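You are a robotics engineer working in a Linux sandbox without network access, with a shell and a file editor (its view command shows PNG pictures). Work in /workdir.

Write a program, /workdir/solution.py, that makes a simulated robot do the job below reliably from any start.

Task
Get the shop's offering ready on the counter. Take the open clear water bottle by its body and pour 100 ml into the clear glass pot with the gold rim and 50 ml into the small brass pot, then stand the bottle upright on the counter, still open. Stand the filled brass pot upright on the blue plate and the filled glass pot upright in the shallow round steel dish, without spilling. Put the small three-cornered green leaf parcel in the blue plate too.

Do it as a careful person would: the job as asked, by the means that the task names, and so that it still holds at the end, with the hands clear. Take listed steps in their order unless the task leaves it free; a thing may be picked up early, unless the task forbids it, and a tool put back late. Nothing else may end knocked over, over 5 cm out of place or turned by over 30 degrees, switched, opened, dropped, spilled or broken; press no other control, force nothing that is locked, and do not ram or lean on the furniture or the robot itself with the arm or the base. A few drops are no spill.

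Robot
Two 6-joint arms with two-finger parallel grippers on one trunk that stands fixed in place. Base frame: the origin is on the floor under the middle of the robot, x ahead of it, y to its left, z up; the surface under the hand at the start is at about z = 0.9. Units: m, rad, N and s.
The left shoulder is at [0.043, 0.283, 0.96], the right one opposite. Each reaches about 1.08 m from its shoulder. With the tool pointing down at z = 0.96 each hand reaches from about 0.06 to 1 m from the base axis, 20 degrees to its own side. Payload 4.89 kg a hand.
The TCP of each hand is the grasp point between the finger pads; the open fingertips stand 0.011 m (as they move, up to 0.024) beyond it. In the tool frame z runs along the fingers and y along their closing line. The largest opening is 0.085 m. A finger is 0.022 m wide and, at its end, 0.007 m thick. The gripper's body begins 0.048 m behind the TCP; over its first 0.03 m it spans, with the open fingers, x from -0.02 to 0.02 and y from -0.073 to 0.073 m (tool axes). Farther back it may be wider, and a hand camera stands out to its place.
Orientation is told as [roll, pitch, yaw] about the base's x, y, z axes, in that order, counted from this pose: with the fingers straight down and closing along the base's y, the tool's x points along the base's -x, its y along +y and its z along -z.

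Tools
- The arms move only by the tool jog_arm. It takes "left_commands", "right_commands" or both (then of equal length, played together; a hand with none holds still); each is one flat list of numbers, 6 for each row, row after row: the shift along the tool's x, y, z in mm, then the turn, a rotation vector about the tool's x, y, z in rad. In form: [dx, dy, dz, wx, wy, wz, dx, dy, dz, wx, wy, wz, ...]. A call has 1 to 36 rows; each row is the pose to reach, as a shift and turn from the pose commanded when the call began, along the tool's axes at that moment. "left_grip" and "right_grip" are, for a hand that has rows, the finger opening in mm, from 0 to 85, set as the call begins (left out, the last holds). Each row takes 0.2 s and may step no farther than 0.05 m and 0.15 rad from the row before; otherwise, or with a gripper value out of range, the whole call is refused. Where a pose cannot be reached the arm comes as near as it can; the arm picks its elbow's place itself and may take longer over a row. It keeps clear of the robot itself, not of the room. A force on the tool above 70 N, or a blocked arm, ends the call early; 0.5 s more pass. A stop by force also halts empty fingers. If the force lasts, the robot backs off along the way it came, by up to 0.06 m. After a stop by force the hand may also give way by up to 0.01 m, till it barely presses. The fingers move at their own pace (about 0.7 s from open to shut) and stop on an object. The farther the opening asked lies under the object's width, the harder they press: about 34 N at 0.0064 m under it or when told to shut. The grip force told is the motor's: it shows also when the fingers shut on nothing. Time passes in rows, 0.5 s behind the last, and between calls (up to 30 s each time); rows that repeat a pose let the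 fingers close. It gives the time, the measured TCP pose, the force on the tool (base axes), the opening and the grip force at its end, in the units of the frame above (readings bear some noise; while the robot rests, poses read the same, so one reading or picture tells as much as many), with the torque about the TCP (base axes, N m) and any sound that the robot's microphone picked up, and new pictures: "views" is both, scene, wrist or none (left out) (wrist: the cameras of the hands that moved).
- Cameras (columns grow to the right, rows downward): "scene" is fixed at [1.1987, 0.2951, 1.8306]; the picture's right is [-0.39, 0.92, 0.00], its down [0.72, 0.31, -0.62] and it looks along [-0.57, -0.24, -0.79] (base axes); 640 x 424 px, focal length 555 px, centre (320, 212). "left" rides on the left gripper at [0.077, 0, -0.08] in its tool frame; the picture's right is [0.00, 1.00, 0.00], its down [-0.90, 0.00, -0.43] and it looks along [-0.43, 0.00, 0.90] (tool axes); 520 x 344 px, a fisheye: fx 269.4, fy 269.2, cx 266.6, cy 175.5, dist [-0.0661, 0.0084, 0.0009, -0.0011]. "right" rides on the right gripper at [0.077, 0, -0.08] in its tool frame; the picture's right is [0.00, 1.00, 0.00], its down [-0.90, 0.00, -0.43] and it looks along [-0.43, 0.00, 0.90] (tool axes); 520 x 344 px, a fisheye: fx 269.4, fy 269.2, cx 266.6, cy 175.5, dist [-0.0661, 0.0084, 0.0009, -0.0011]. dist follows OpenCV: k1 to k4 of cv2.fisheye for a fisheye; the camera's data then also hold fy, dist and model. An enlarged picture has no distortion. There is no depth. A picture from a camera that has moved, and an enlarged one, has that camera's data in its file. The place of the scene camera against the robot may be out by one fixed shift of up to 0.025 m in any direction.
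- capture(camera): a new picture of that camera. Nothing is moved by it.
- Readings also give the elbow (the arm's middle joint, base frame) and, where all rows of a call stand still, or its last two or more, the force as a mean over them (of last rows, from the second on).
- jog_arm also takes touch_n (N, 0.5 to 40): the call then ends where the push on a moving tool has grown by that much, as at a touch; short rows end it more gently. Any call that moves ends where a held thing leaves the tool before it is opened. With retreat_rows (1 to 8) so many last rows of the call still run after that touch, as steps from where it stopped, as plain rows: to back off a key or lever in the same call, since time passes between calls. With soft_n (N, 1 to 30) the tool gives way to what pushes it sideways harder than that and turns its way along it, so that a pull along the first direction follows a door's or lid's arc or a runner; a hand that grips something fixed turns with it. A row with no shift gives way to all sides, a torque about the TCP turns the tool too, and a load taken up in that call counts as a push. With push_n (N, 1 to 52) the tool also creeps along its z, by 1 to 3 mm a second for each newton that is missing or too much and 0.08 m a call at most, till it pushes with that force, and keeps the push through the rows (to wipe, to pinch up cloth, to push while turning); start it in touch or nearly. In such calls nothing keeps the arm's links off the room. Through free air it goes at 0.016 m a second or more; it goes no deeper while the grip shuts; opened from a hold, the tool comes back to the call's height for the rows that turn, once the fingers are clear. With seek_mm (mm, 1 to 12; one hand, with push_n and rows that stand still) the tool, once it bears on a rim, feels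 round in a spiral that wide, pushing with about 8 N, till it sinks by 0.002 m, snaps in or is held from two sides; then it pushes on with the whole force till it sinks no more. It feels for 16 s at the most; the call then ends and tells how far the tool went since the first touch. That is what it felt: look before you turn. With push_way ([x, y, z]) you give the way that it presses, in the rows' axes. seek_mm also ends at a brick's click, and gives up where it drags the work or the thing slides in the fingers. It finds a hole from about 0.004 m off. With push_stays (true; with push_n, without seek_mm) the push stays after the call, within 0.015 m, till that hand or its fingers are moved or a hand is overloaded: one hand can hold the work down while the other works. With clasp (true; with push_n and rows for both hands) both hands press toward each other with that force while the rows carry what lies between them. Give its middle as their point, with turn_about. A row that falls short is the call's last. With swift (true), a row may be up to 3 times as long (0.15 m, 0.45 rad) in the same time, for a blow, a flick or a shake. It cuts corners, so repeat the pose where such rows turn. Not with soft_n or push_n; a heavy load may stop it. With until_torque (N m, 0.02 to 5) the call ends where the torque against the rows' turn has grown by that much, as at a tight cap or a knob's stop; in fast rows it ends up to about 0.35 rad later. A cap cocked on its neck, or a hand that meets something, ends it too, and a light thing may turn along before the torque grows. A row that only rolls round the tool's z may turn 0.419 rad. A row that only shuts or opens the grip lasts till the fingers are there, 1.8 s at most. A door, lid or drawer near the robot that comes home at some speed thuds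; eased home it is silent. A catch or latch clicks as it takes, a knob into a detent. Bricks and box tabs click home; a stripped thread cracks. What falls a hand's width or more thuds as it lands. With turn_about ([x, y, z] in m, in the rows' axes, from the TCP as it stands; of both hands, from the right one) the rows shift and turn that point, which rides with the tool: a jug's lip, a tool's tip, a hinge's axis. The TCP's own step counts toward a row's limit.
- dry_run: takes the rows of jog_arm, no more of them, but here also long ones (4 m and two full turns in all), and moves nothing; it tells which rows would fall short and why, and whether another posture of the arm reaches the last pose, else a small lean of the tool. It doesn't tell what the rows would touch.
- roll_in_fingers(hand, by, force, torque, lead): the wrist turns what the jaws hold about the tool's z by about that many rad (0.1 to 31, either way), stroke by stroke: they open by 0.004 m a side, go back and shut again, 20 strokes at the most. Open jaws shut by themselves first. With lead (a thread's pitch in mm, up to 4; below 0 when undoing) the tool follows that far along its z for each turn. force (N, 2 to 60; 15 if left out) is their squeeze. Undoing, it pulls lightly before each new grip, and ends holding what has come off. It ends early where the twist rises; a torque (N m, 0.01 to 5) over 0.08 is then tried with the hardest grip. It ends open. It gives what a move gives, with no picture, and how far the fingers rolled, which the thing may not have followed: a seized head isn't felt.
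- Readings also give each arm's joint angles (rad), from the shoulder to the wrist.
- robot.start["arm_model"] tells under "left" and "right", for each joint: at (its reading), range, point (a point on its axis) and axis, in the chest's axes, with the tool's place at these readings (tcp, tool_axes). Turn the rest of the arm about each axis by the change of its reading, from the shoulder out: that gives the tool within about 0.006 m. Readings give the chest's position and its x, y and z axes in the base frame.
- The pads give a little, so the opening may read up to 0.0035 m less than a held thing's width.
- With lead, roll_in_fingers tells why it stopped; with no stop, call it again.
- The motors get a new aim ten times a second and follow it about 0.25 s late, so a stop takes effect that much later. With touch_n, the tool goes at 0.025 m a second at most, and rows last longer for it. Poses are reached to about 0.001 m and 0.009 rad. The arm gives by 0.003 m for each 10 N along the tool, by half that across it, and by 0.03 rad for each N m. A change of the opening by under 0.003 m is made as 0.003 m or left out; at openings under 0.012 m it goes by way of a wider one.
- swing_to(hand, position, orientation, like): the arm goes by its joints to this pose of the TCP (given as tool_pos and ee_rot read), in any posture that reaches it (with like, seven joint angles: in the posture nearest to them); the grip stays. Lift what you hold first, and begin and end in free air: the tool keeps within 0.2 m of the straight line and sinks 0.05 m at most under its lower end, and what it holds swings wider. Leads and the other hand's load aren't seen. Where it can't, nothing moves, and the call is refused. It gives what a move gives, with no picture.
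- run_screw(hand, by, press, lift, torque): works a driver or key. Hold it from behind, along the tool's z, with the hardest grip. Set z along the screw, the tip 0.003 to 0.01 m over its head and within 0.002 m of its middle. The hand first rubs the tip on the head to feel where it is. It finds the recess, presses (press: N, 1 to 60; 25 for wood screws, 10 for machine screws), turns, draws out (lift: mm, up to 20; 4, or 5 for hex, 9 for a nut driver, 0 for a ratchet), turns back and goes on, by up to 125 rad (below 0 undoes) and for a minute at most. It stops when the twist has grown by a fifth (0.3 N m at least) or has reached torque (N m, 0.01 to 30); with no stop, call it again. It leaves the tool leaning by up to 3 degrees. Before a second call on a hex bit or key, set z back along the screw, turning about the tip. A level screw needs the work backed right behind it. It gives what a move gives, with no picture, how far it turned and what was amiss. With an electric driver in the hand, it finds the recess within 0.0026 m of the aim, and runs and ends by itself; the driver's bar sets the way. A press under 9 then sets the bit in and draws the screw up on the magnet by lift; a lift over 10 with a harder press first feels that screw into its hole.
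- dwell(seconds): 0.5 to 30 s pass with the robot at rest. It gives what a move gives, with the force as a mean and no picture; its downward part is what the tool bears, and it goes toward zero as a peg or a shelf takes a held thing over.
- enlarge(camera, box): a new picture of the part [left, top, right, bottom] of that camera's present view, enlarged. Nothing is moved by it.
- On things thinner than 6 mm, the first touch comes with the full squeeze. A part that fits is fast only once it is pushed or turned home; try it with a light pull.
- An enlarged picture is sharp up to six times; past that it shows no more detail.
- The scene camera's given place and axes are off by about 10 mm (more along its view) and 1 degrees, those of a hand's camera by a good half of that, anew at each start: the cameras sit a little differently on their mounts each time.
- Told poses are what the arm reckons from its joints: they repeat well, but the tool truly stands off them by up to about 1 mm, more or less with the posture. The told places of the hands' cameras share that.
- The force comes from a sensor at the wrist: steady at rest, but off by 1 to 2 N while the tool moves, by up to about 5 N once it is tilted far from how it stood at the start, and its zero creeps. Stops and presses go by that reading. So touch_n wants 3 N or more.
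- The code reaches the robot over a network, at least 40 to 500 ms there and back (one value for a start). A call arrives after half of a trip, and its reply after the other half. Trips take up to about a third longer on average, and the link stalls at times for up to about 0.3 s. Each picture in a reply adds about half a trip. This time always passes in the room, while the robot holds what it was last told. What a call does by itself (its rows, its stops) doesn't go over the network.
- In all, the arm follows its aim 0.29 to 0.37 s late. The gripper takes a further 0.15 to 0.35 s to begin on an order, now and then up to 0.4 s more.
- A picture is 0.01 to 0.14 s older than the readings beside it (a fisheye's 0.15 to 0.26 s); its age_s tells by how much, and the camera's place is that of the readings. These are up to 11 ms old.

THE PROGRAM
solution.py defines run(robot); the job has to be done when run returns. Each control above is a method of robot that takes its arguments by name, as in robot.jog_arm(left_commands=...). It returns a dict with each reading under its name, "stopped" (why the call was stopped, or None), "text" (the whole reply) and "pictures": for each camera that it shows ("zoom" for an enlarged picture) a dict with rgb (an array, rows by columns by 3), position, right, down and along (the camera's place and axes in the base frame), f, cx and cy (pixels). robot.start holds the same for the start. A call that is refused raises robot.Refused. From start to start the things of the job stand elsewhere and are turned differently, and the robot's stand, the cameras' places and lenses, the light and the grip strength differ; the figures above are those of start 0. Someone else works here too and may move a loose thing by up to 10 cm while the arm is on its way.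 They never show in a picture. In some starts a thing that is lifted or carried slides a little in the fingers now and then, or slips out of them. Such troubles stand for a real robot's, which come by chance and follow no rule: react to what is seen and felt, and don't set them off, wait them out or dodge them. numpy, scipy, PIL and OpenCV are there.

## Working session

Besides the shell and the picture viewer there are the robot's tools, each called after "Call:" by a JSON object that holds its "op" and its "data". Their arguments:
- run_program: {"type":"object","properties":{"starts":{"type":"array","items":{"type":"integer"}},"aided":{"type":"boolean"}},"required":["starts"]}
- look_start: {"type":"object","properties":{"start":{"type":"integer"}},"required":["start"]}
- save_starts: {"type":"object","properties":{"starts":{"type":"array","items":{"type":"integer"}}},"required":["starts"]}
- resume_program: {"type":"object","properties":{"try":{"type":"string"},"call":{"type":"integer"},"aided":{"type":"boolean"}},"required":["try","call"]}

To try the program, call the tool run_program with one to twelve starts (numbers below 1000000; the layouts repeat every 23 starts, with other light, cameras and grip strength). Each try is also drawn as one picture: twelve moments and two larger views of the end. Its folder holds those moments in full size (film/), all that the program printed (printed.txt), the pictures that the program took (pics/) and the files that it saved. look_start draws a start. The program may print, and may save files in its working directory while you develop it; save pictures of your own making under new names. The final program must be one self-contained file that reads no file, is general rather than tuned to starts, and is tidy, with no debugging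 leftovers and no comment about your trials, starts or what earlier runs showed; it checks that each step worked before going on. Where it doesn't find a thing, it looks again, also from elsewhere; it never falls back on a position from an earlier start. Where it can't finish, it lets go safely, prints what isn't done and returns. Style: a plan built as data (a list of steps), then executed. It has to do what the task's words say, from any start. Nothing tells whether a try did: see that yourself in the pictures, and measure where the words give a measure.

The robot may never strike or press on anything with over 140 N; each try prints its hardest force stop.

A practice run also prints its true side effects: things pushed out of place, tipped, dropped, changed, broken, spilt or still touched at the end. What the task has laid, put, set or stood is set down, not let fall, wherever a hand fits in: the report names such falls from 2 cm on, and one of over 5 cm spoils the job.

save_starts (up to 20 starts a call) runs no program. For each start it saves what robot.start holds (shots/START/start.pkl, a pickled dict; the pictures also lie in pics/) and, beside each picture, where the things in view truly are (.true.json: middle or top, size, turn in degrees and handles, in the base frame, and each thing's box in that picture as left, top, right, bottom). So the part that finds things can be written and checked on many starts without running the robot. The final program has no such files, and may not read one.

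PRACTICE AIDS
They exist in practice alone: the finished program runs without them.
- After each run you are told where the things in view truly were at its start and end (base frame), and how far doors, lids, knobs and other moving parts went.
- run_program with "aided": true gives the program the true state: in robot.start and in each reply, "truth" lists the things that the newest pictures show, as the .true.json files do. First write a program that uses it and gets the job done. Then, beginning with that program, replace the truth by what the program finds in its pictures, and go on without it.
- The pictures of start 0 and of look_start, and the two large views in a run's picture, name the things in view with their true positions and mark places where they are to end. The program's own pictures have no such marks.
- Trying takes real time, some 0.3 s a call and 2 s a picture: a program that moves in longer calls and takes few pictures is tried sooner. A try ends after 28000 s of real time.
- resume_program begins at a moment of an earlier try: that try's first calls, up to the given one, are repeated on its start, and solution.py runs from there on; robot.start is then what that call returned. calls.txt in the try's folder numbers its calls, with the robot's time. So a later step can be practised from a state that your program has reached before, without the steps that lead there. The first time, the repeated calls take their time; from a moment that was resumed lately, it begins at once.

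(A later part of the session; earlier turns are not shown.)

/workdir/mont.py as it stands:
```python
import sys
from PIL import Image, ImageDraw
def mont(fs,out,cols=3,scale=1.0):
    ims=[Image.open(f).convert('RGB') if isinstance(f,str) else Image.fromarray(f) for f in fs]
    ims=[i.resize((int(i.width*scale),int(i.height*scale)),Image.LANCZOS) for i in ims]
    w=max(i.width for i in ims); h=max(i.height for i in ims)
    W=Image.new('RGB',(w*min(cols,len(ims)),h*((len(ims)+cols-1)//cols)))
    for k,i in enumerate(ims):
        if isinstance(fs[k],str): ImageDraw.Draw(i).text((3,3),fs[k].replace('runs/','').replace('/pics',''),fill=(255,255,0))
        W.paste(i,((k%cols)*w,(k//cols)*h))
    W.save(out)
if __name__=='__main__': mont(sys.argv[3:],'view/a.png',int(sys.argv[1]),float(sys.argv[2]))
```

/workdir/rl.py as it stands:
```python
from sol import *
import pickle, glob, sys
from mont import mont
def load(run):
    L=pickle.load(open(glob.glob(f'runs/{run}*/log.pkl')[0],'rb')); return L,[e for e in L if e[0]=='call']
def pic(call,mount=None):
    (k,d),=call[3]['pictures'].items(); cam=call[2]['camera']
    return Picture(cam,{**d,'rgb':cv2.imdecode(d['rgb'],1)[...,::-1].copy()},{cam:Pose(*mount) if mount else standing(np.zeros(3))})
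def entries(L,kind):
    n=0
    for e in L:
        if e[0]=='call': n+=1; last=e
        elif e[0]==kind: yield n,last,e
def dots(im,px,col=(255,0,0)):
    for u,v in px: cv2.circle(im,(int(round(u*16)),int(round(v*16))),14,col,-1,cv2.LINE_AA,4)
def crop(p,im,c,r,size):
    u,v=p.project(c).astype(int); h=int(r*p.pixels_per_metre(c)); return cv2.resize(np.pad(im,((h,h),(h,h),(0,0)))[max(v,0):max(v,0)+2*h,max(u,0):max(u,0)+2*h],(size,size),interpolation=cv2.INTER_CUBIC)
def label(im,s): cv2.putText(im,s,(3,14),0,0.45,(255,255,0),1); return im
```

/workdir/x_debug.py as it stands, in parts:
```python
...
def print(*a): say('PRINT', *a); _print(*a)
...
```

```bash
cd /workdir && cat src/a_head.py src/b_things.py src/d_arms.py
```

```text
"""Get the shop's offering ready: pour two measures of water and arrange the pots and the parcel.

The things are found by fitting their outlines in enlarged pictures, which also calibrates the
cameras. Arm poses are chosen with a sphere model of the robot. A pour is metered by the loss of
weight while the tilted bottle stands still, and checked against the water level in the bottle.
"""
from collections import namedtuple
from copy import copy
from dataclasses import dataclass, field, replace
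from functools import cached_property
from itertools import product

import cv2
import numpy as np
from scipy.ndimage import gaussian_filter1d, map_coordinates, maximum_filter
from scipy.optimize import brentq, least_squares
from scipy.spatial.transform import Rotation

# ---------------------------------------------------------------------------------------------
# Geometry
# ---------------------------------------------------------------------------------------------

X, Y, UP = np.eye(3)
TOOL_DOWN = np.diag([-1.0, 1.0, -1.0])
COUNTER_Z = 0.9


def turn(vector):
    """Rotation matrix of a rotation vector."""
    return cv2.Rodrigues(np.asarray(vector, float))[0]


def turn_vector(matrix):
    return Rotation.from_matrix(matrix).as_rotvec()


def heading(angle):
    """Level unit vector(s) at an azimuth."""
    return np.stack([np.cos(angle), np.sin(angle), np.zeros_like(angle)], -1)


def azimuth(vector):
    return float(np.arctan2(vector[1], vector[0]))


def wrapped(angle):
    return (angle + np.pi) % (2 * np.pi) - np.pi


def length(vectors):
    return np.linalg.norm(vectors, axis=-1)


def unit(vectors):
    return vectors / np.maximum(length(vectors), 1e-12)[..., None]


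def ramp(values, zero, one):
    """0 at `zero`, 1 at `one`, clipped outside."""
    return np.clip((values - zero) / (one - zero), 0.0, 1.0)


def eased(count):
    """Shares of a way, in `count` steps that start and end gently."""
    shares = np.arange(1, count + 1) / count
    return shares ** 2 * (3 - 2 * shares)


def circle(radius, height, count=48):
    return radius * heading(np.arange(count) * 2 * np.pi / count) + height * UP


class Pose(namedtuple("Pose", "p R")):
    """A position and an orientation; `a @ b` chains poses."""

    def __matmul__(self, other):
        return Pose(self.p + self.R @ other.p, self.R @ other.R)

    def inverse(self):
        return Pose(-self.R.T @ self.p, self.R.T)

    def apply(self, points):
        return np.asarray(points) @ self.R.T + self.p

    def shifted(self, shift):
        return Pose(self.p + shift, self.R)

    def at_height(self, z):
        return self.shifted((z - self.p[2]) * UP)

    def gap(self, other):
        """Distance and angle to another pose."""
        cosine = (np.trace(self.R.T @ other.R) - 1) / 2
        return length(other.p - self.p), np.arccos(np.clip(cosine, -1, 1))

    def toward(self, other, shares):
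        spin = turn_vector(self.R.T @ other.R)
        return [Pose(self.p + s * (other.p - self.p), self.R @ turn(s * spin)) for s in shares]


def standing(position, yaw=0.0):
    return Pose(np.array(position, float), turn(yaw * UP))


def tool_axes(bearing, dip=np.pi / 2):
    """The tool points along `bearing`, `dip` below level, with its camera underneath."""
    return turn(bearing * UP) @ turn((dip - np.pi / 2) * Y) @ TOOL_DOWN


# ---------------------------------------------------------------------------------------------
# The things
# ---------------------------------------------------------------------------------------------


def lathe(*profile):
    return np.concatenate([circle(radius, height) for radius, height in profile])


@dataclass
class Kind:
    """Size and looks of a thing. Its frame has the origin under its middle, z up."""
    radius: float               # of the upright cylinder that holds it
    height: float
    mark: tuple                 # radius and height of the level circle by which it is known
    tint: tuple = None          # hue, hue tolerance (degrees) and least saturation
    band: float = 0.0           # half the thickness, if the mark is a thin ring
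    hull: np.ndarray = None     # points that span the outline of a solid thing
    creases: tuple = None       # radii and heights of the circular edges of a thing without a tint
    range_error: float = 0.02   # relative error of the distance told by its apparent size
    least_quality: float = 0.6  # share of the outline that has to be seen
    round: bool = True

    @property
    def middle(self):
        return self.mark[1] * UP


PARCEL = np.array([[-0.0556, 0.0191, 0.0], [0.0367, 0.0191, 0.0], [0.0, -0.0219, 0.0],
                   [-0.0562, 0.0219, 0.0175], [0.0365, 0.0219, 0.0143], [-0.0002, -0.0101, 0.0195]])
KINDS = {
    "bottle": Kind(0.034, 0.283, (0.0141, 0.267), (232, 16, 0.35), band=0.0017, range_error=0.01),
    "glass pot": Kind(0.043, 0.069, (0.0309, 0.0665), (42, 12, 0.4), band=0.003, range_error=0.005),
    "brass pot": Kind(0.029, 0.060, (0.0289, 0.0588), (36, 16, 0.45), least_quality=0.5, hull=lathe(
        (0.0166, 0.0), (0.0253, 0.0116), (0.0283, 0.0226), (0.0289, 0.0588))),
    "plate": Kind(0.110, 0.027, (0.1101, 0.0255), (206, 16, 0.3), hull=lathe((0.1101, 0.0255)),
                  range_error=0.003, least_quality=0.45),
    "dish": Kind(0.063, 0.023, (0.0605, 0.0215), range_error=1.0, least_quality=0.52, creases=(
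        (0.05, 0.0025), (0.0582, 0.022), (0.0605, 0.0215), (0.0625, 0.0205))),
    "parcel": Kind(0.055, 0.020, (0.02, 0.012), (106, 33, 0.2), hull=PARCEL, range_error=1.0,
                   round=False),
    "cap": Kind(0.016, 0.016, (0.016, 0.016), (232, 16, 0.45),
                hull=lathe((0.016, 0.0), (0.016, 0.016))),
}

# How a thing is held: the height of the TCP above its foot, the opening before, the widths between
# which it is in the fingers, and the gap under it on its way, which is small so that a thing that
# slips comes to no harm.
Grip = namedtuple("Grip", "height opening widths carry")
GRIPS = {
    "bottle": Grip(0.110, 0.085, (0.059, 0.071), 0.014),
    "glass pot": Grip(0.068, 0.085, (0.057, 0.071), 0.010),
    "brass pot": Grip(0.043, 0.078, (0.051, 0.064), 0.010),
    "parcel": Grip(0.025, 0.060, (0.010, 0.050), 0.019),
}
FLOOR_Z = COUNTER_Z + 0.004     # inside the plate and the dish
# ---------------------------------------------------------------------------------------------
# Arms
# ---------------------------------------------------------------------------------------------

SIDES = {"left": 1, "right": -1}
RIGHT_BASE = np.array([0.06, -0.42, 0.96])      # the left arm is the right one's mirror image
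UPPER_ARM, FOREARM, WRIST_SIDE, WRIST_LINK, TOOL_LENGTH = 0.425, 0.392, 0.134, 0.1, 0.242
JOINT_LOW = np.array([-2.0, -1.2, 0.35, -1.0, 0.25, -2.9])
JOINT_HIGH = np.array([2.0, 1.8, 2.7, 4.6, 2.55, 2.9])
MAST = np.array([-0.04, 0.0])
OPEN = 0.085
ROW_SECONDS, SETTLE_SECONDS, WEIGH_SECONDS = 0.2, 0.5, 0.5
MOST_ROWS = 35
PAD_SPHERES, ARM_SPHERES = 4, 25                # the first so many spheres of an arm's model
BOTTLE_SPHERES = np.array([                     # heights and radii
    (0.028, 0.037), (0.06, 0.035), (0.095, 0.035), (0.13, 0.035), (0.165, 0.035),
    (0.195, 0.034), (0.225, 0.027), (0.25, 0.018), (0.272, 0.016)])


class Trouble(Exception):
    """Something did not go as planned; the step that met it is tried again."""


def arm_model(side, poses, opening=OPEN):
    """Joint angles (n, 6) and covering spheres (n, m, 4) for n tool poses; NaN if out of reach."""
    mirror = np.array([1.0, -SIDES[side], 1.0])
    p = np.array([pose.p for pose in poses]) * mirror
    R = np.array([pose.R for pose in poses]) * mirror[:, None] * mirror
    tool_x, tool_z = R[:, :, 0], R[:, :, 2]

    def dot(a, b):
        return np.sum(a * b, -1)

    wrist = p - TOOL_LENGTH * tool_z - RIGHT_BASE
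    with np.errstate(invalid="ignore", divide="ignore"):
        pan = np.arctan2(wrist[:, 1], wrist[:, 0]) - np.arcsin(WRIST_SIDE / length(wrist[:, :2]))
        out = heading(pan)
        aside = np.cross(UP, out)
        pitch = np.arctan2(-dot(tool_z, out), -tool_z[:, 2])
        link = np.cos(pitch)[:, None] * out - np.sin(pitch)[:, None] * UP
        forearm_end = wrist - WRIST_LINK * link - WRIST_SIDE * aside
        bend = np.arccos((dot(forearm_end, forearm_end) - UPPER_ARM ** 2 - FOREARM ** 2)
                         / (2 * UPPER_ARM * FOREARM))
    lift = (np.arctan2(dot(forearm_end, out), forearm_end[:, 2])
            - np.arctan2(FOREARM * np.sin(bend), UPPER_ARM + FOREARM * np.cos(bend)))
    # A tool that points backward has to get there by way of the wrist's tightest fold.
    fold = np.arccos(np.clip(dot(tool_z, aside), -1, 1))
    fold = np.where((pitch > 0) & (fold > np.pi / 2), np.arccos(-length(tool_z[:, :2]).clip(0, 1)),
                    fold)
    joints = np.stack([pan, lift, bend, lift + bend - pitch, fold,
                       np.arctan2(dot(tool_x, np.cross(link, tool_z)), -dot(tool_x, link))], -1)
    elbow = UPPER_ARM * (np.sin(lift)[:, None] * out + np.cos(lift)[:, None] * UP)
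    links = [(wrist - share * WRIST_LINK * link, 0.052) for share in (0, 0.5, 1)]
    links += [(forearm_end + 0.06 * aside, 0.05)]
    links += [(forearm_end + share * (elbow - forearm_end), 0.055) for share in np.arange(6) / 5]
    links += [(share * elbow + WRIST_SIDE * aside, 0.062) for share in (0.4, 0.7, 1)]
    gripper = gripper_spheres(opening)
    centres = np.concatenate([p[:, None] + gripper[:, :3] @ R.transpose(0, 2, 1),
                              np.stack([centre for centre, _ in links], 1) + RIGHT_BASE], 1)
    radii = np.r_[gripper[:, 3], [radius for _, radius in links]]
    return joints, with_radii(centres * mirror, radii)


def gripper_spheres(opening):
    """Spheres over the gripper and its camera, in the tool frame, from the finger pads back."""
    half = opening / 2
    fingers = [(0, side * y, z, radius) for y, z, radius in (
        (half + 0.003, 0.008, 0.011), (half + 0.005, -0.012, 0.012),
        (half + 0.012, -0.04, 0.02), (0.045, -0.07, 0.025)) for side in (1, -1)]
    return np.array(fingers + [(0.077, 0, -0.09, 0.028), (0, 0, -0.095, 0.04),
                               (0, 0, -0.14, 0.042), (0, 0, -0.19, 0.045)])


def with_radii(centres, radii):
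    return np.concatenate([centres, np.broadcast_to(radii, centres.shape[:-1])[..., None]], -1)


def thing_spheres(name, pose):
    kind = KINDS[name]
    if name == "bottle":
        centres, radii = BOTTLE_SPHERES[:, :1] * UP, BOTTLE_SPHERES[:, 1]
    elif name == "parcel":
        corners = kind.hull[:3]
        centres, radii = 0.01 * UP + 0.85 * np.r_[corners, -corners / 2, [[0, 0, 0]]], 0.01
    else:
        centres, radii = [kind.height / 2 * UP], 1.05 * kind.radius
    return with_radii(pose.apply(centres), radii)


def outside(*gaps):
    """Distance to a box or cylinder from the signed gaps to its faces."""
    gaps = np.stack(np.broadcast_arrays(*gaps))
    return np.linalg.norm(np.maximum(gaps, 0), axis=0) + np.minimum(gaps.max(0), 0)


def sphere_gaps(spheres, others):
    """Least gap from each of n sets of spheres to the other spheres."""
    others = others.reshape(-1, 4)
    gaps = length(spheres[:, :, None, :3] - others[:, :3]) - spheres[:, :, None, 3] - others[:, 3]
    return gaps.min((1, 2))


class Link:
    """The robot's controls, with the newest readings."""

    def __init__(self, robot):
        self.robot, self.readings = robot, robot.start

    def call(self, control, **arguments):
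        try:
            reply = getattr(self.robot, control)(**arguments)
        except self.robot.Refused as refusal:
            raise Trouble(f"{control} was refused: {refusal}") from refusal
        self.readings = {**self.readings, **reply}
        return reply

    @property
    def time(self):
        return float(self.readings["time"])


class Hand:
    """One arm with its gripper, and what it holds."""

    def __init__(self, link, side):
        self.link, self.side = link, side
        self.held = None            # name of the thing held
        self.hold = None            # its pose in the tool frame
        self.origin = None          # where it was taken from

    def reading(self, name):
        return np.array(self.link.readings[f"{self.side}_{name}"], float)

    @property
    def pose(self):
        axes = Rotation.from_euler("xyz", self.reading("ee_rot")).as_matrix() @ TOOL_DOWN
        return Pose(self.reading("tool_pos"), axes)

    @property
    def load(self):
        """The pose of the thing held."""
        return self.pose @ self.hold

    @property
    def tilt(self):
        """How far the thing held leans."""
        return float(np.arccos(np.clip(self.load.R[2, 2], -1, 1)))

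    @property
    def opening(self):
        return float(self.reading("grip_width"))

    def rows(self, poses):
        back = self.pose.inverse()
        steps = [back @ pose for pose in poses]
        flat = np.ravel([np.r_[1000 * step.p, turn_vector(step.R)] for step in steps])
        return {f"{self.side}_commands": flat.tolist()}

    def play(self, poses, **options):
        """Go through rows of poses; returns why the call was stopped, or None."""
        return self.link.call("jog_arm", **self.rows(poses), **options)["stopped"]

    def can_follow(self, poses):
        return "every row is in reach" in self.link.call("dry_run", **self.rows(poses))["text"]

    def follow(self, poses):
        """Go through rows of poses and check that the last one was reached."""
        stopped = self.play(poses)
        if stopped:
            raise Trouble(stopped)
        distance, angle = self.pose.gap(poses[-1])
        if distance > 0.008 or angle > 0.05:
            raise Trouble(f"the {self.side} hand fell short of its pose")

    def legs(self, start, goal):
        """A straight way as lists of rows that ease in and out, and more slowly with a load."""
        distance, angle = start.gap(goal)
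        joints, _ = arm_model(self.side, start.toward(goal, np.linspace(0, 1, 21)))
        sweep = 20 * np.abs(np.nan_to_num(wrapped(np.diff(joints, axis=0)))).max()
        way = max(distance, angle / 3, min(sweep / 8, angle))
        speed, acceleration = (0.16, 0.5) if self.held else (0.22, 1.0)
        seconds = max(1.5 * way / speed, np.sqrt(6 * way / acceleration))
        count = int(np.ceil(seconds / ROW_SECONDS))
        if count > MOST_ROWS:
            middle = start.toward(goal, [0.5])[0]
            return self.legs(start, middle) + self.legs(middle, goal)
        return [start.toward(goal, eased(count))] if way > 0.0005 else []

    def move(self, *corners):
        """Go straight from pose to pose, in as few calls as may be."""
        calls = []
        for start, goal in zip((self.pose, *corners), corners):
            for leg in self.legs(start, goal):
                if calls and len(calls[-1]) + len(leg) <= MOST_ROWS:
                    calls[-1] += leg
                else:
                    calls.append(leg)
        for poses in calls:
            self.follow(poses + poses[-1:])

    def lower(self, depth, free=0.0):
        """Go down by `depth` at the most, gently after the `free` part; tells of a touch."""
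        free = max(free, 0.0)
        depths = np.r_[np.arange(free, 0, -0.005)[::-1], np.arange(depth, free, -0.002)[::-1]]
        return self.play([self.pose.shifted(-down * UP) for down in depths], touch_n=3.5) is not None

    def grip(self, opening):
        self.link.call("jog_arm", **{f"{self.side}_commands": [0.0] * 24,
                                     f"{self.side}_grip": 1000 * min(opening, OPEN)})

    def weigh(self):
        """The upward force on the resting tool, as a mean over a short while."""
        self.link.call("dwell", seconds=WEIGH_SECONDS)
        return self.reading("mean force")[2]

    def grips(self, name):
        least, most = GRIPS[name].widths
        return least < self.opening < most

    def model(self, poses, opening=None, load=None):
        """Joints and spheres of the arm at tool poses, with a load: (name, pose in the tool)."""
        joints, spheres = arm_model(self.side, poses, opening or self.opening)
        name, hold = load or (self.held, self.hold)
        if name:
            carried = [thing_spheres(name, pose @ hold) for pose in poses]
            spheres = np.concatenate([spheres, carried], 1)
        return joints, spheres

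    def spheres(self, poses=None, loaded=True):
        spheres = self.model(poses or [self.pose])[1][:, :None if loaded else ARM_SPHERES]
        return spheres[np.isfinite(spheres).all(-1)]
```

```bash
cd /workdir && cat src/g_planner.py; cat t23.py; python3 t23.py 016_start1001 425 535
```

```text
# ---------------------------------------------------------------------------------------------
# Planning
# ---------------------------------------------------------------------------------------------

BOTTLE_DIP = np.radians(22)
BOTTLE_HOLD = Pose(GRIPS["bottle"].height * UP - 0.004 * X, tool_axes(0.0, BOTTLE_DIP)).inverse()
BOTTLE_APPROACH = 0.085
HOVER = 0.055
BEARINGS = np.arange(24) * np.pi / 12
LIFTS = (0.0, 0.03, 0.07, 0.12, 0.2, 0.3, 0.4)
SWINGS = (0.0, 0.1, -0.1, 0.2, -0.2)
NO_WAY = 1e3            # the cost of what cannot be done


def rest_pose(side):
    return Pose(np.array([0.40, 0.42 * SIDES[side], 1.30]), TOOL_DOWN)


def top_hold(name, yaw):
    """The pose of a thing in a hand that took it from above, turned by `yaw` against it."""
    return Pose(GRIPS[name].height * UP, tool_axes(yaw)).inverse()


def sampled(poses):
    """Poses along the straight ways from one pose to the next."""
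    samples = [poses[0]]
    for start, goal in zip(poses, poses[1:]):
        distance, angle = start.gap(goal)
        count = int(max(distance / 0.02, angle / 0.1)) + 1
        samples += start.toward(goal, np.arange(1, count + 1) / count)
    return samples


def segment_gap(point, start, end):
    share = np.clip((point - start) @ (end - start) / (length(end - start) ** 2 + 1e-9), 0, 1)
    return length(start + share * (end - start) - point)


class Stance(namedtuple("Stance", "bearing roll rise")):
    """A way to pour: where to, with which turn of the bottle in itself, and how much higher."""

    def bottle(self, rim, tilt):
        """The bottle's pose at a tilt. It stays low while its lip comes over the rim."""
        axes = turn(self.bearing * UP) @ turn(tilt * Y)
        leaning = min(tilt / 1.1, 1)
        over_foot = GRIPS["bottle"].carry + MOUTH_Z * np.cos(tilt) + 0.021 * np.sin(tilt)
        over_finger = (0.013 + (MOUTH_Z - GRIPS["bottle"].height - 0.018) * np.cos(tilt)
                       + (0.074 * abs(np.sin(self.roll)) - LIP[0]) * np.sin(tilt))
        drop = max(0.017, COUNTER_Z + max(over_foot, over_finger) - rim[2]) + self.rise * leaning
        short = 0.06 * np.sqrt(min(drop, 0.045)) + 0.12 * (1 - np.sin(np.pi / 2 * leaning))
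        lip = rim - short * heading(self.bearing) + drop * UP
        return Pose(lip - axes @ LIP, axes @ turn(self.roll * UP))


class Planner:
    """Chooses poses and ways that keep the arms and their loads clear of everything."""

    def __init__(self, hands, eyes):
        self.hands, self.eyes, self.places = hands, eyes, eyes.places
        self.near_edge = WORK_AREA[0]   # before this, the counter may end
        self.far_edge = WORK_AREA[1]    # beyond this, the counter may bear unknown things
        self.outline = None             # of what is surely the counter
        self.whim = 0.0                 # added at random to the costs, to get other plans
        self.random = np.random.default_rng(2)

    def other(self, hand):
        return next(other for other in self.hands.values() if other is not hand)

    def room(self, hand, poses, opening=None, load=None, ignore=(), avoid=None):
        """At each pose, the least gap to anything (below 0 if out of reach), and the strain."""
        joints, spheres = hand.model(poses, opening, load)
        margins = np.minimum(joints - JOINT_LOW, JOINT_HIGH - joints)
        x, y, z, radii = np.moveaxis(spheres, -1, 0)
        gaps = [np.hypot(x - MAST[0], y - MAST[1]) - 0.07 - radii,
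                2 * (z - radii - COUNTER_Z)[:, PAD_SPHERES:ARM_SPHERES] + 0.005]
        for name, place in self.places.items():
            if name not in ignore:
                kind = KINDS[name]
                gaps.append(outside(np.hypot(x - place.p[0], y - place.p[1]) - kind.radius,
                                    z - place.p[2] - kind.height) - radii)
        if avoid is not None:
            gaps.append(sphere_gaps(spheres, avoid)[:, None] - 0.02)
        gap = np.min([part.min(1) for part in gaps], 0)
        unknown = (outside(self.far_edge - x, z - COUNTER_Z - 0.11) - radii).min(1)
        strain = 2 * ramp(unknown, 0.02, -0.04) + np.sum(ramp(margins, 0.3, 0.0) ** 2, 1)
        if spheres.shape[1] > ARM_SPHERES:
            strain += ramp(x[:, 0], self.near_edge, self.near_edge - 0.1)
        return np.where(margins.min(1) > 0, gap, -1.0), np.nan_to_num(strain)

    def costs(self, hand, options, **situation):
        """The cost of each option, which is a list of poses; all lists are equally long."""
        gap, strain = self.room(hand, [pose for poses in options for pose in poses], **situation)
        gap, strain = gap.reshape(len(options), -1).min(1), strain.reshape(len(options), -1).max(1)
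        return (3 * ramp(gap, 0.035, 0.0) ** 2 + strain + NO_WAY * (gap < 0.002)
                + self.whim * self.random.random(len(options)))

    def route(self, hand, goal, ignore=()):
        """The corners of the best way to a pose, or None."""
        start = hand.pose
        situation = dict(ignore=ignore, avoid=self.other(hand).spheres())
        needed = np.clip(self.room(hand, [start, goal], **situation)[0].min() - 0.002, -0.02, 0.006)
        aside = unit(np.cross(UP, goal.p - start.p))
        turns = start.toward(goal, [0.5, 0.0, 1.0])
        if start.gap(goal)[1] > 1.5:
            turns.append(standing(np.zeros(3), np.pi) @ turns[0])
        ways = []
        for lift, swing, (rank, turned) in product(LIFTS, SWINGS, enumerate(turns)):
            z = (max if hand.held else min)(start.p[2], goal.p[2]) + lift
            halfway = Pose((start.p + goal.p) / 2 + swing * aside, turned.R)
            corners = [start, halfway, goal] if swing or rank else [start, goal]
            ways.append(((30 if hand.held else 1) * lift + 2 * abs(swing) + 0.05 * rank,
                         [corner.at_height(max(z, corner.p[2])) for corner in corners] + [goal]))
        best, least, refusals = None, NO_WAY, 0
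        for cost, corners in sorted(ways, key=lambda way: way[0]):
            if cost >= least or refusals > 8:
                break
            gap, strain = self.room(hand, sampled([start] + corners), **situation)
            cost += 3 * ramp(gap.min(), 0.035, 0.0) ** 2 + strain.max()
            if cost < least and gap.min() >= needed:
                if hand.can_follow(corners):
                    best, least = corners, cost
                else:
                    refusals += 1
        return best

    def lookout(self, hand, sights, avoid, best_dip):
        """Poses, best first, from which a hand's camera sees each target past its spheres."""
        points = np.concatenate([target.points for target, _ in sights])
        centre = (points.min(0) + points.max(0)) / 2
        scene = unit(self.eyes.view("scene").pose.p - centre)
        poses, costs = [], []
        for bearing, dip, distance in product(BEARINGS, (0.4, 0.6, 0.9, 1.2), (0.36, 0.48, 0.6)):
            ray = np.cos(dip) * heading(bearing) - np.sin(dip) * UP
            axes = tool_axes(bearing, dip + 0.25)
            pose = Pose(centre - distance * ray - axes @ self.eyes.rides[hand.side].p, axes)
            poses.append(pose)
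            costs.append(2 * distance + 1.5 * abs(dip - best_dip) + abs(ray @ scene)
                         + 0.5 * length(pose.p - hand.pose.p) + 4 * ramp(pose.p[2], 1.12, 1.0))
        costs = costs + self.costs(hand, [[pose] for pose in poses], avoid=avoid)
        for i in np.flatnonzero(costs < NO_WAY):
            view, own = self.eyes.view(hand.side, poses[i]), hand.spheres([poses[i]])
            costs[i] += sum(8 * (1 - target.share(view, np.r_[spheres, own]))
                            for target, spheres in sights)
        return [poses[i] for i in np.argsort(costs)[:4] if costs[i] < NO_WAY]

    def bottle_grasp(self, hand):
        """Cost and bearing of the best way to take the bottle."""
        grasps = [standing(self.places["bottle"].p, bearing) @ BOTTLE_HOLD.inverse()
                  for bearing in BEARINGS]
        options = [[grasp.shifted(-share * BOTTLE_APPROACH * heading(bearing))
                    for share in (0, 0.5, 1)] for grasp, bearing in zip(grasps, BEARINGS)]
        costs = self.costs(hand, options, opening=OPEN, ignore=["bottle"]) + self.awkward(hand, grasps)
        return costs.min(), BEARINGS[costs.argmin()]

    def awkward(self, hand, poses):
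        """A small cost for pointing the tool elsewhere than away from the shoulder."""
        shoulder = RIGHT_BASE * [1, -SIDES[hand.side], 1]
        return np.array([0.3 * wrapped(azimuth(pose.R @ [-1, 0, 1]) - azimuth(pose.p - shoulder)) ** 2
                         + length(pose.p - shoulder) for pose in poses])

    def stance(self, hand, hold, pot, volume, amount):
        """Cost and stance of the best way to pour.

        Best is the bottle lying on one finger, where its weight cannot turn it between the pads.
        """
        rim, grip = self.places[pot].apply(KINDS[pot].height * UP), hold.inverse()
        first, last = brim_tilt(volume), brim_tilt(volume - amount - 90)
        rolls = np.radians([90, -90, 82, -82, 70, -70])
        stances = [Stance(*values) for values in product(BEARINGS, rolls, (0.0, 0.008, 0.018))]
        options = [[stance.bottle(rim, tilt) @ grip for tilt in (0, 0.5, 1.0, first - 0.08, last)]
                   for stance in stances]
        costs = self.costs(hand, options, opening=np.mean(GRIPS["bottle"].widths), load=("bottle", hold),
                           ignore=["bottle", pot])
        costs += [15 * np.cos(stance.roll) + 80 * stance.rise for stance in stances]
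        costs += self.awkward(hand, [poses[0] for poses in options])
        if hand.held:
            costs += [0.2 * hand.pose.gap(poses[0])[1] for poses in options]
        return costs.min(), stances[costs.argmin()]

    def mark_counter(self):
        """Take the part of the counter that the things span for free of other things."""
        feet = np.concatenate([place.apply(circle(KINDS[name].radius / 2, 0, 12))
                               for name, place in self.places.items() if name != "parcel"])
        self.outline = cv2.convexHull(feet[:, :2].astype(np.float32))
        self.near_edge = min(place.p[0] for place in self.places.values())
        self.far_edge = max(place.p[0] for place in self.places.values()) + 0.04

    def bottle_spot(self, hand, ways):
        """Cost and pose of the best place to stand the bottle, far from the ways still to go."""
        spots = [spot for spot in level_grid(WORK_AREA, COUNTER_Z)[::12, ::12].reshape(-1, 3)
                 if cv2.pointPolygonTest(self.outline, tuple(spot[:2]), True) > 0.02]
        spots.append(hand.origin.p)
        yaw = azimuth(hand.load.R @ X)
        poses = [standing(spot, yaw + change) for spot in spots for change in (0, 0.5, -0.5, 1, -1)]
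        grasps = [pose @ hand.hold.inverse() for pose in poses]
        costs = self.costs(hand, [[grasp] for grasp in grasps], opening=OPEN)
        costs += self.costs(hand, [[grasp.shifted(-BOTTLE_APPROACH * pose.R @ X)] for grasp, pose
                                   in zip(grasps, poses)], opening=OPEN, load=(None, None))
        costs += [sum(8 * ramp(segment_gap(pose.p, *way), 0.24, 0.08) ** 2 for way in ways)
                  + 2 * length(grasp.p - hand.pose.p) for grasp, pose in zip(grasps, poses)]
        costs += self.awkward(hand, grasps)
        return costs.min(), poses[costs.argmin()]

    def seats(self, name, vessel):
        """The poses that a thing may take in the plate or the dish, each with a cost."""
        centre = self.places[vessel].at_height(FLOOR_Z).p
        if vessel == "dish":
            offsets = [np.zeros(3)]
        elif name == "parcel":
            offsets = [off * heading(way) for off in (0.03, 0.04, 0.05) for way in BEARINGS]
        else:
            offsets = 0.036 * heading(BEARINGS[::2])
        seats = [standing(centre + offset, yaw) for offset in offsets for yaw in BEARINGS]
        if name != "parcel":
            return seats, np.zeros(len(seats))
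        spans = [length(seat.apply(KINDS[name].hull[:3]) - centre).max() for seat in seats]
        return seats, 3 * ramp(np.array(spans), 0.06, 0.1)

    def seat(self, hand, name, hold, vessel):
        """Cost and pose of the best place for a thing that is held from above."""
        seats, costs = self.seats(name, vessel)
        tools = [seat @ hold.inverse() for seat in seats]
        costs += self.costs(hand, [[tool, tool.shifted(HOVER * UP)] for tool in tools],
                            opening=GRIPS[name].opening, load=(name, hold), ignore=[name, vessel])
        costs += self.awkward(hand, tools)
        parcel = hand.load if hand.held == "parcel" else self.places["parcel"]
        costs += [(8 if name == "parcel" else -8) * length(seat.p - parcel.p) for seat in seats]
        return costs.min(), seats[costs.argmin()]

    def gate(self, hand, vessel, axes):
        """The free place nearest to a vessel on the load's way to it; None if it is there."""
        centre, start = self.places[vessel].p, hand.origin.at_height(COUNTER_Z).p
        least = KINDS[vessel].radius + KINDS[hand.held].radius + 0.012
        for distance in np.arange(least, length(start - centre) - 0.03, 0.01):
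            gate = Pose(centre + distance * unit(start - centre), axes)
            tool = gate @ hand.hold.inverse()
            if self.room(hand, [tool], opening=GRIPS[hand.held].opening)[0][0] > 0.005:
                return gate
        return None

    def top_grasp(self, hand, name):
        """Cost and hold of the best way to take a thing from above."""
        holds = [top_hold(name, yaw) for yaw in ((0, np.pi) if name == "parcel" else BEARINGS)]
        grasps = [self.places[name] @ hold.inverse() for hold in holds]
        beneath = [vessel for vessel in ("plate", "dish") if self.lies_in(name, vessel)]
        costs = self.costs(hand, [[grasp, grasp.shifted(HOVER * UP)] for grasp in grasps],
                           opening=GRIPS[name].opening, ignore=[name, *beneath])
        costs += self.awkward(hand, grasps)
        return costs.min(), holds[costs.argmin()]

    def lies_in(self, name, vessel, within=None):
        gap = length((self.places[name].p - self.places[vessel].p)[:2])
        return gap < (within or KINDS[vessel].radius)
# print the calls between two times: python3 t23.py run t0 t1
from rl import *
L=pickle.load(open(f'runs/{sys.argv[1]}/log.pkl','rb')); n=0
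for e in L:
    if e[0]!='call': continue
    n+=1; r=e[3]
    if 'time' in r: t=r['time']
    if not float(sys.argv[2])<=t<=float(sys.argv[3]) or e[1]=='dry_run': continue
    if e[1] in('enlarge','capture'): print(n,e[1],e[2]['camera']); continue
    s='left' if 'left_commands' in e[2] else 'right'; rows=np.reshape(e[2].get(s+'_commands',[0]*6),(-1,6))
    print(n,t,e[1],s,len(rows),rows[-1].round(2),e[2].get(s+'_grip'),'pos',r[s+'_tool_pos'],'F',r[s+'_force'],'M',r[s+'_moment'],'w',r[s+'_grip_width'],r[s+'_grip_force'],r.get('stopped'),r.get('sound') or r.get('sounds') or '', [(x['name'][:5],x.get('centre'),x.get('tilt')) for x in r.get('truth') or [] if x['name'].startswith(sys.argv[4])] if len(sys.argv)>4 else '')
308 431.5 jog_arm left 28 [ 0.22 -0.16 55.    0.    0.    0.  ] None pos [0.5858, 0.0352, 0.9256] F [-0.2, -0.4, 0.7] M [0.04, -0.02, 0.01] w 0.06 0.1 None  
309 433.8 jog_arm left 4 [0. 0. 0. 0. 0. 0.] 0.0 pos [0.5856, 0.0346, 0.9276] F [0.3, 0.7, 6.5] M [-0.15, -0.01, 0.0] w 0.0404 24.9 None  
310 436.2 jog_arm left 4 [ -0.15  -0.08 -16.4    0.     0.     0.  ] None pos [0.5849, 0.0349, 0.9416] F [0.2, -0.3, -0.4] M [0.04, 0.03, -0.02] w 0.0379 25.0 None  
311 enlarge scene
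312 enlarge right
313 enlarge scene
314 enlarge scene
316 441.9 jog_arm left 13 [-6.0600e+00  1.1196e+02 -2.3600e+00  0.0000e+00  1.0000e-02  7.0000e-01] None pos [0.5966, 0.1165, 0.9443] F [-0.6, -0.6, 0.2] M [0.08, -0.07, 0.0] w 0.0072 2.0 stopped in row 9 (left hand): the held thing left the tool; the commanded pose is now the measured one  
317 444.6 jog_arm left 4 [0. 0. 0. 0. 0. 0.] 85.0 pos [0.5965, 0.1165, 0.9442] F [-0.2, -0.5, 0.1] M [0.06, -0.02, 0.0] w 0.0852 0.0 None  
318 446.6 jog_arm left 5 [  0.35   0.21 -70.     0.     0.     0.  ] None pos [0.5964, 0.1165, 1.0146] F [-0.2, -0.2, -0.5] M [0.03, -0.03, -0.02] w 0.0852 0.0 None  
319 enlarge left
320 enlarge right
321 enlarge scene
322 enlarge scene
323 enlarge left
324 452.2 jog_arm right 2 [-0.1  1.   0.2  0.  -0.  -0. ] None pos [0.4001, -0.4196, 1.3005] F [-0.9, -0.2, -0.1] M [0.04, -0.15, -0.02] w 0.0852 0.0 None  
326 454.4 jog_arm left 5 [  0.43 -48.69  34.36   0.    -0.    -0.25] None pos [0.569, 0.0768, 0.9798] F [-0.2, -0.1, 0.3] M [0.0, -0.02, 0.0] w 0.0852 0.0 None  
327 456.6 jog_arm left 4 [0. 0. 0. 0. 0. 0.] 60.0 pos [0.569, 0.0769, 0.9798] F [-0.3, -0.1, 0.4] M [0.01, -0.04, -0.01] w 0.0604 0.0 None  
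328 enlarge left
329 enlarge right
330 460.0 jog_arm right 2 [-0.  -0.4  0.5  0.  -0.  -0. ] None pos [0.3996, -0.421, 1.2993] F [-0.8, 0.3, 0.4] M [-0.02, -0.14, -0.02] w 0.0852 0.0 None  
332 462.1 jog_arm left 4 [-20.51  -0.86  -0.22   0.    -0.    -0.09] None pos [0.5874, 0.0692, 0.9803] F [-1.1, -0.1, 0.4] M [0.01, -0.15, 0.01] w 0.0604 0.0 None  
333 463.8 jog_arm left 4 [0. 0. 0. 0. 0. 0.] 60.0 pos [0.5876, 0.0689, 0.9804] F [-0.8, -0.1, 0.2] M [0.01, -0.09, 0.01] w 0.0604 0.0 None  
334 enlarge left
335 enlarge right
336 467.1 jog_arm left 2 [-0.39  0.32  0.4  -0.    0.   -0.  ] None pos [0.5876, 0.0689, 0.9804] F [-0.9, -0.1, 0.1] M [0.01, -0.12, 0.0] w 0.0604 0.0 None  
337 473.7 jog_arm left 28 [ 0.11  0.22 55.    0.    0.    0.  ] None pos [0.5883, 0.0693, 0.9247] F [-0.4, -0.4, 0.7] M [0.06, -0.06, -0.01] w 0.0604 0.0 None  
338 475.8 jog_arm left 4 [0. 0. 0. 0. 0. 0.] 0.0 pos [0.5885, 0.069, 0.9273] F [-0.8, 0.2, 6.4] M [-0.09, 0.03, -0.03] w 0.0404 25.5 None  
339 477.6 jog_arm left 4 [ -0.03  -0.07 -16.7    0.     0.     0.  ] None pos [0.5881, 0.0694, 0.9414] F [-0.3, -0.4, -0.4] M [0.04, -0.04, -0.01] w 0.0384 21.3 None  
340 enlarge scene
341 enlarge right
342 enlarge scene
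344 483.3 jog_arm left 11 [ 9.48 77.01 -2.45  0.   -0.    0.53] None pos [0.5988, 0.1462, 0.9442] F [-0.3, -0.6, 0.4] M [0.08, -0.06, -0.01] w 0.0384 20.6 None  
345 485.5 jog_arm left 15 [-0.07  0.07 34.2   0.    0.    0.  ] None pos [0.5986, 0.1462, 0.9303] F [0.0, 0.1, 1.8] M [-0.03, -0.02, 0.02] w 0.0384 21.1 stopped in row 7 (left hand): the force on the tool changed by as much as was asked; the commanded pose now lies on the row's line, as far along as the tool got  
346 enlarge scene
347 enlarge left
348 enlarge right
350 490.0 jog_arm left 12 [ 93.89  92.91 -43.    -0.    -0.     0.26] None pos [0.5987, 0.1782, 0.9741] F [-0.6, -1.0, 0.5] M [0.14, -0.09, 0.0] w 0.0115 1.6 stopped in row 7 (left hand): the held thing left the tool; the commanded pose is now the measured one  
352 492.9 jog_arm left 8 [-23.93 -20.95  24.98  -0.     0.    -0.07] None pos [0.5988, 0.1468, 0.9494] F [0.0, -0.4, 1.0] M [0.06, 0.0, 0.0] w 0.0 19.3 None  
353 494.9 jog_arm left 15 [ 0.14  0.07 34.1   0.    0.    0.  ] None pos [0.5988, 0.1466, 0.9395] F [-0.5, -0.8, 1.5] M [0.11, -0.09, 0.01] w 0.0 19.4 stopped in row 5 (left hand): the force on the tool changed by as much as was asked; the commanded pose now lies on the row's line, as far along as the tool got  
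354 497.8 jog_arm left 4 [0. 0. 0. 0. 0. 0.] 85.0 pos [0.5989, 0.1467, 0.9392] F [-0.1, 0.0, 0.8] M [0.0, -0.03, 0.0] w 0.0848 0.1 None  
355 499.7 jog_arm left 5 [ -0.14  -0.28 -70.     0.     0.     0.  ] None pos [0.5986, 0.1461, 1.0096] F [-0.2, -0.3, 0.0] M [0.05, -0.02, -0.02] w 0.0848 0.0 None  
356 enlarge left
357 enlarge right
358 enlarge scene
359 enlarge left
360 504.6 jog_arm right 2 [ 0.2  0.3 -0.6  0.  -0.  -0. ] None pos [0.4001, -0.4203, 1.2994] F [-0.5, 0.1, 0.0] M [0.01, -0.09, -0.02] w 0.0852 0.1 None  
362 507.4 jog_arm left 8 [ 29.65 -16.51  29.51  -0.     0.     0.53] None pos [0.5665, 0.155, 0.9801] F [0.2, -0.3, 0.8] M [0.03, 0.02, -0.02] w 0.0848 0.0 None  
363 509.6 jog_arm left 4 [0. 0. 0. 0. 0. 0.] 60.0 pos [0.5665, 0.155, 0.9801] F [0.3, -0.3, 0.7] M [0.03, 0.03, -0.01] w 0.06 0.0 None  
364 enlarge left
365 enlarge right
366 512.6 jog_arm left 2 [ 0.69 -0.49  0.1   0.   -0.   -0.01] None pos [0.5661, 0.1558, 0.9804] F [0.1, -0.2, 0.8] M [0.03, 0.0, 0.0] w 0.06 0.1 None  
367 519.1 jog_arm left 28 [-0.11 -0.11 55.    0.    0.    0.  ] None pos [0.5654, 0.1555, 0.9248] F [-0.6, -0.3, 1.0] M [0.05, -0.09, 0.0] w 0.06 0.0 None  
368 521.2 jog_arm left 4 [0. 0. 0. 0. 0. 0.] 0.0 pos [0.5657, 0.1558, 0.9273] F [-0.1, -1.4, 6.8] M [-0.01, 0.08, 0.01] w 0.0404 25.5 None  
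369 523.6 jog_arm left 4 [ -0.05  -0.03 -16.7    0.     0.     0.  ] None pos [0.565, 0.1559, 0.9419] F [-0.2, -0.2, 0.0] M [0.04, -0.02, -0.01] w 0.0384 25.4 None  
370 enlarge scene
371 enlarge scene
373 527.4 jog_arm left 17 [ 96.59  86.23 -25.93   0.     0.    -0.78] None pos [0.5667, 0.1591, 0.9676] F [-0.6, -0.5, 0.4] M [0.07, -0.1, 0.0] w 0.0192 1.7 stopped in row 5 (left hand): the held thing left the tool; the commanded pose is now the measured one  
375 529.9 jog_arm left 6 [-3.13e+00 -1.87e+00  2.36e+01  0.00e+00  0.00e+00  2.00e-02] None pos [0.5654, 0.1559, 0.9438] F [-0.1, -0.7, 0.9] M [0.11, -0.01, 0.0] w 0.0 20.2 None  
376 531.4 jog_arm left 15 [ 0.07 -0.07 33.8   0.    0.    0.  ] None pos [0.5652, 0.1561, 0.9424] F [-0.5, -1.1, 2.4] M [0.12, 0.01, 0.02] w 0.0 20.8 stopped in row 3 (left hand): the force on the tool changed by as much as was asked; the commanded pose now lies on the row's line, as far along as the tool got  
377 534.1 jog_arm left 4 [0. 0. 0. 0. 0. 0.] 85.0 pos [0.5656, 0.1558, 0.9422] F [-0.6, 0.2, 0.8] M [-0.02, -0.08, 0.0] w 0.0848 0.1 None  
```

```bash
cd /workdir && for d in runs/01[1-6]_start*; do [ -f $d/log.txt ] && echo "$d: $(grep -E 'SEIZED.*parcel|LANDED parcel|left the tool' $d/log.txt | grep -v PRINT | sed -e 's/stopped in row//; s/; the commanded.*//; s/the held thing left the tool/LOST/' | tr -s ' ' | tr '\n' '|')"; done; cat t17.py; grep -A12 -i parcel shots/0/pics/000_scene.true.json | head -60
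```

```text
runs/011_start0:  349.6 SEIZED left parcel 0.038 33.2|
runs/011_start3:  326.1 SEIZED left parcel 0.0384 27.2|
runs/011_start46:  340.5 SEIZED left parcel 0.0384 26.3|
runs/011_start69:  294.8 SEIZED left parcel 0.0377 23.5|
runs/012_start1: 
runs/012_start2: 
runs/012_start4: 
runs/012_start5: 
runs/013_start0: 
runs/013_start115: 
runs/013_start46: 
runs/013_start5: 
runs/014_start0:  414.5 STOP 5 (right hand): LOST| 494.6 SEIZED left parcel 0.0375 33.4| 498.8 STOP 10 (left hand): LOST| 528.2 SEIZED left parcel 0.0375 33.2|
runs/014_start115:  324.8 SEIZED left parcel 0.0373 19.4|
runs/014_start46:  336.9 SEIZED left parcel 0.038 26.1|
runs/014_start5:  780.9 SEIZED left parcel 0.0376 21.4|
runs/015_start1001:  565.8 SEIZED left parcel 0.0384 21.2|
runs/015_start1002:  305.1 SEIZED left parcel 0.0375 18.6|
runs/015_start1003:  410.9 SEIZED left parcel 0.0371 43.0|
runs/015_start1004:  338.1 SEIZED left parcel 0.0372 43.1|
runs/015_start1005:  344.7 SEIZED left parcel 0.0384 33.3|
runs/015_start1006:  435.1 SEIZED left parcel 0.0368 22.5|
runs/015_start1007:  344.7 SEIZED left parcel 0.0381 21.6|
runs/015_start1008:  329.3 SEIZED left parcel 0.038 23.7|
runs/015_start1009:  258.9 SEIZED left parcel 0.038 37.1|
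runs/015_start1010:  341.4 SEIZED left parcel 0.0371 42.0|
runs/016_start1001:  436.2 SEIZED left parcel 0.0379 25.0| 441.9 STOP 9 (left hand): LOST| 477.6 SEIZED left parcel 0.0384 21.3| 485.5 LANDED parcel slide 5.3| 490.0 STOP 7 (left hand): LOST| 523.6 SEIZED left parcel 0.0384 25.4| 527.4 STOP 5 (left hand): LOST|
runs/016_start1004:  347.0 SEIZED left parcel 0.0367 42.7| 356.2 LANDED parcel slide 9.4| 363.3 LANDED parcel slide 4.7|
runs/016_start1006:  355.6 STOP 10 (right hand): LOST| 424.9 SEIZED left parcel 0.0368 22.7| 432.9 LANDED parcel slide 9.4| 440.7 LANDED parcel slide 5.4|
runs/016_start1009:  373.4 SEIZED left parcel 0.038 35.8| 378.4 LANDED parcel slide 7.6| 381.7 STOP 12 (left hand): LOST|
from rl import *
L,C=load(sys.argv[1]); ims=[]
for n in map(int,sys.argv[2:]):
    p=pic(C[n-1]); ims.append(label(cv2.resize(p.rgb.astype(np.uint8),(int(330*p.rgb.shape[1]/p.rgb.shape[0]),330),interpolation=cv2.INTER_AREA),f'{n} {p.camera}'))
mont(ims,'view/a.png',4,1)
{"time_s": 0.0, "things": [{"name": "water bottle", "centre": [0.647, 0.05, 1.041], "size": [0.068, 0.068, 0.283], "yaw": -74.0, "tilt": 0, "foot_top_z": [0.9, 1.183], "box": [308, 155, 348, 273]}, {"name": "glass pot", "centre": [0.683, -0.223, 0.934], "size": [0.086, 0.084, 0.069], "yaw": 20.0, "tilt": 0, "foot_top_z": [0.9, 0.969], "box": [175, 198, 218, 242]}, {"name": "brass pot", "centre": [0.74, 0.186, 0.93], "size": [0.058, 0.057, 0.06], "yaw": 148.0, "tilt": 0, "foot_top_z": [0.9, 0.96], "box": [363, 293, 397, 334]}, {"name": "counter top", "top": [0.823, 0.05, 0.9], "size": [1.481, 0.706], "yaw": -90.0}, {"name": "blue plate", "centre": [0.714, 0.422, 0.913], "size": [0.216, 0.211, 0.027], "yaw": -95.0, "tilt": 0, "foot_top_z": [0.9, 0.927], "box": [450, 294, 583, 416]}, {"name": "parts dish",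 "centre": [0.668, -0.387, 0.911], "size": [0.124, 0.121, 0.023], "yaw": -117.0, "tilt": 0, "foot_top_z": [0.9, 0.923], "box": [104, 174, 165, 221]}, {"name": "leaf parcel", "centre": [0.533, 0.241, 0.91], "size": [0.095, 0.049, 0.02], "yaw": 128.0, "tilt": 0, "foot_top_z": [0.9, 0.92], "box": [413, 229, 457, 253]}]}
```

```bash
cd /workdir && cat rl.py; python3 - <<'E'
import sys; sys.argv=['x']
from rl import *
for run in ['016_start1001','016_start1009','016_start1004']:
    L,C=load(run)
    print(run,[(i+1,c[2]['camera']) for i,c in enumerate(C) if c[1] in('enlarge','capture')][-32:])
E
python3 t17.py 016_start1001 305 306 319 320 328 334 346 347 348 356 357 364
```

```text
from sol import *
import pickle, glob, sys
from mont import mont
def load(run):
    L=pickle.load(open(glob.glob(f'runs/{run}*/log.pkl')[0],'rb')); return L,[e for e in L if e[0]=='call']
def pic(call,mount=None):
    (k,d),=call[3]['pictures'].items(); cam=call[2]['camera']
    return Picture(cam,{**d,'rgb':cv2.imdecode(d['rgb'],1)[...,::-1].copy()},{cam:Pose(*mount) if mount else standing(np.zeros(3))})
def entries(L,kind):
    n=0
    for e in L:
        if e[0]=='call': n+=1; last=e
        elif e[0]==kind: yield n,last,e
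def dots(im,px,col=(255,0,0)):
    for u,v in px: cv2.circle(im,(int(round(u*16)),int(round(v*16))),14,col,-1,cv2.LINE_AA,4)
def crop(p,im,c,r,size):
    u,v=p.project(c).astype(int); h=int(r*p.pixels_per_metre(c)); return cv2.resize(np.pad(im,((h,h),(h,h),(0,0)))[max(v,0):max(v,0)+2*h,max(u,0):max(u,0)+2*h],(size,size),interpolation=cv2.INTER_CUBIC)
def label(im,s): cv2.putText(im,s,(3,14),0,0.45,(255,255,0),1); return im
016_start1001 [(297, 'scene'), (298, 'left'), (299, 'scene'), (305, 'left'), (306, 'right'), (311, 'scene'), (312, 'right'), (313, 'scene'), (314, 'scene'), (319, 'left'), (320, 'right'), (321, 'scene'), (322, 'scene'), (323, 'left'), (328, 'left'), (329, 'right'), (334, 'left'), (335, 'right'), (340, 'scene'), (341, 'right'), (342, 'scene'), (346, 'scene'), (347, 'left'), (348, 'right'), (356, 'left'), (357, 'right'), (358, 'scene'), (359, 'left'), (364, 'left'), (365, 'right'), (370, 'scene'), (371, 'scene')]
016_start1009 [(331, 'left'), (332, 'scene'), (338, 'left'), (339, 'scene'), (344, 'scene'), (345, 'scene'), (346, 'scene'), (350, 'scene'), (358, 'left'), (359, 'right'), (360, 'scene'), (361, 'scene'), (362, 'left'), (363, 'right'), (364, 'left'), (365, 'scene'), (366, 'scene'), (367, 'left'), (371, 'left'), (372, 'scene'), (373, 'left'), (374, 'scene'), (377, 'right'), (378, 'scene'), (379, 'right'), (380, 'scene'), (383, 'left'), (384, 'scene'), (385, 'left'), (386, 'scene'), (387, 'left'), (388, 'scene')]
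016_start1004 [(268, 'right'), (269, 'scene'), (270, 'right'), (271, 'scene'), (272, 'left'), (273, 'scene'), (274, 'left'), (275, 'scene'), (281, 'left'), (282, 'right'), (287, 'scene'), (291, 'scene'), (295, 'left'), (296, 'scene'), (299, 'left'), (300, 'scene'), (301, 'left'), (302, 'scene'), (306, 'left'), (307, 'scene'), (308, 'left'), (309, 'scene'), (312, 'right'), (313, 'scene'), (314, 'right'), (315, 'scene'), (318, 'left'), (319, 'scene'), (320, 'left'), (321, 'scene'), (322, 'left'), (323, 'scene')]
```

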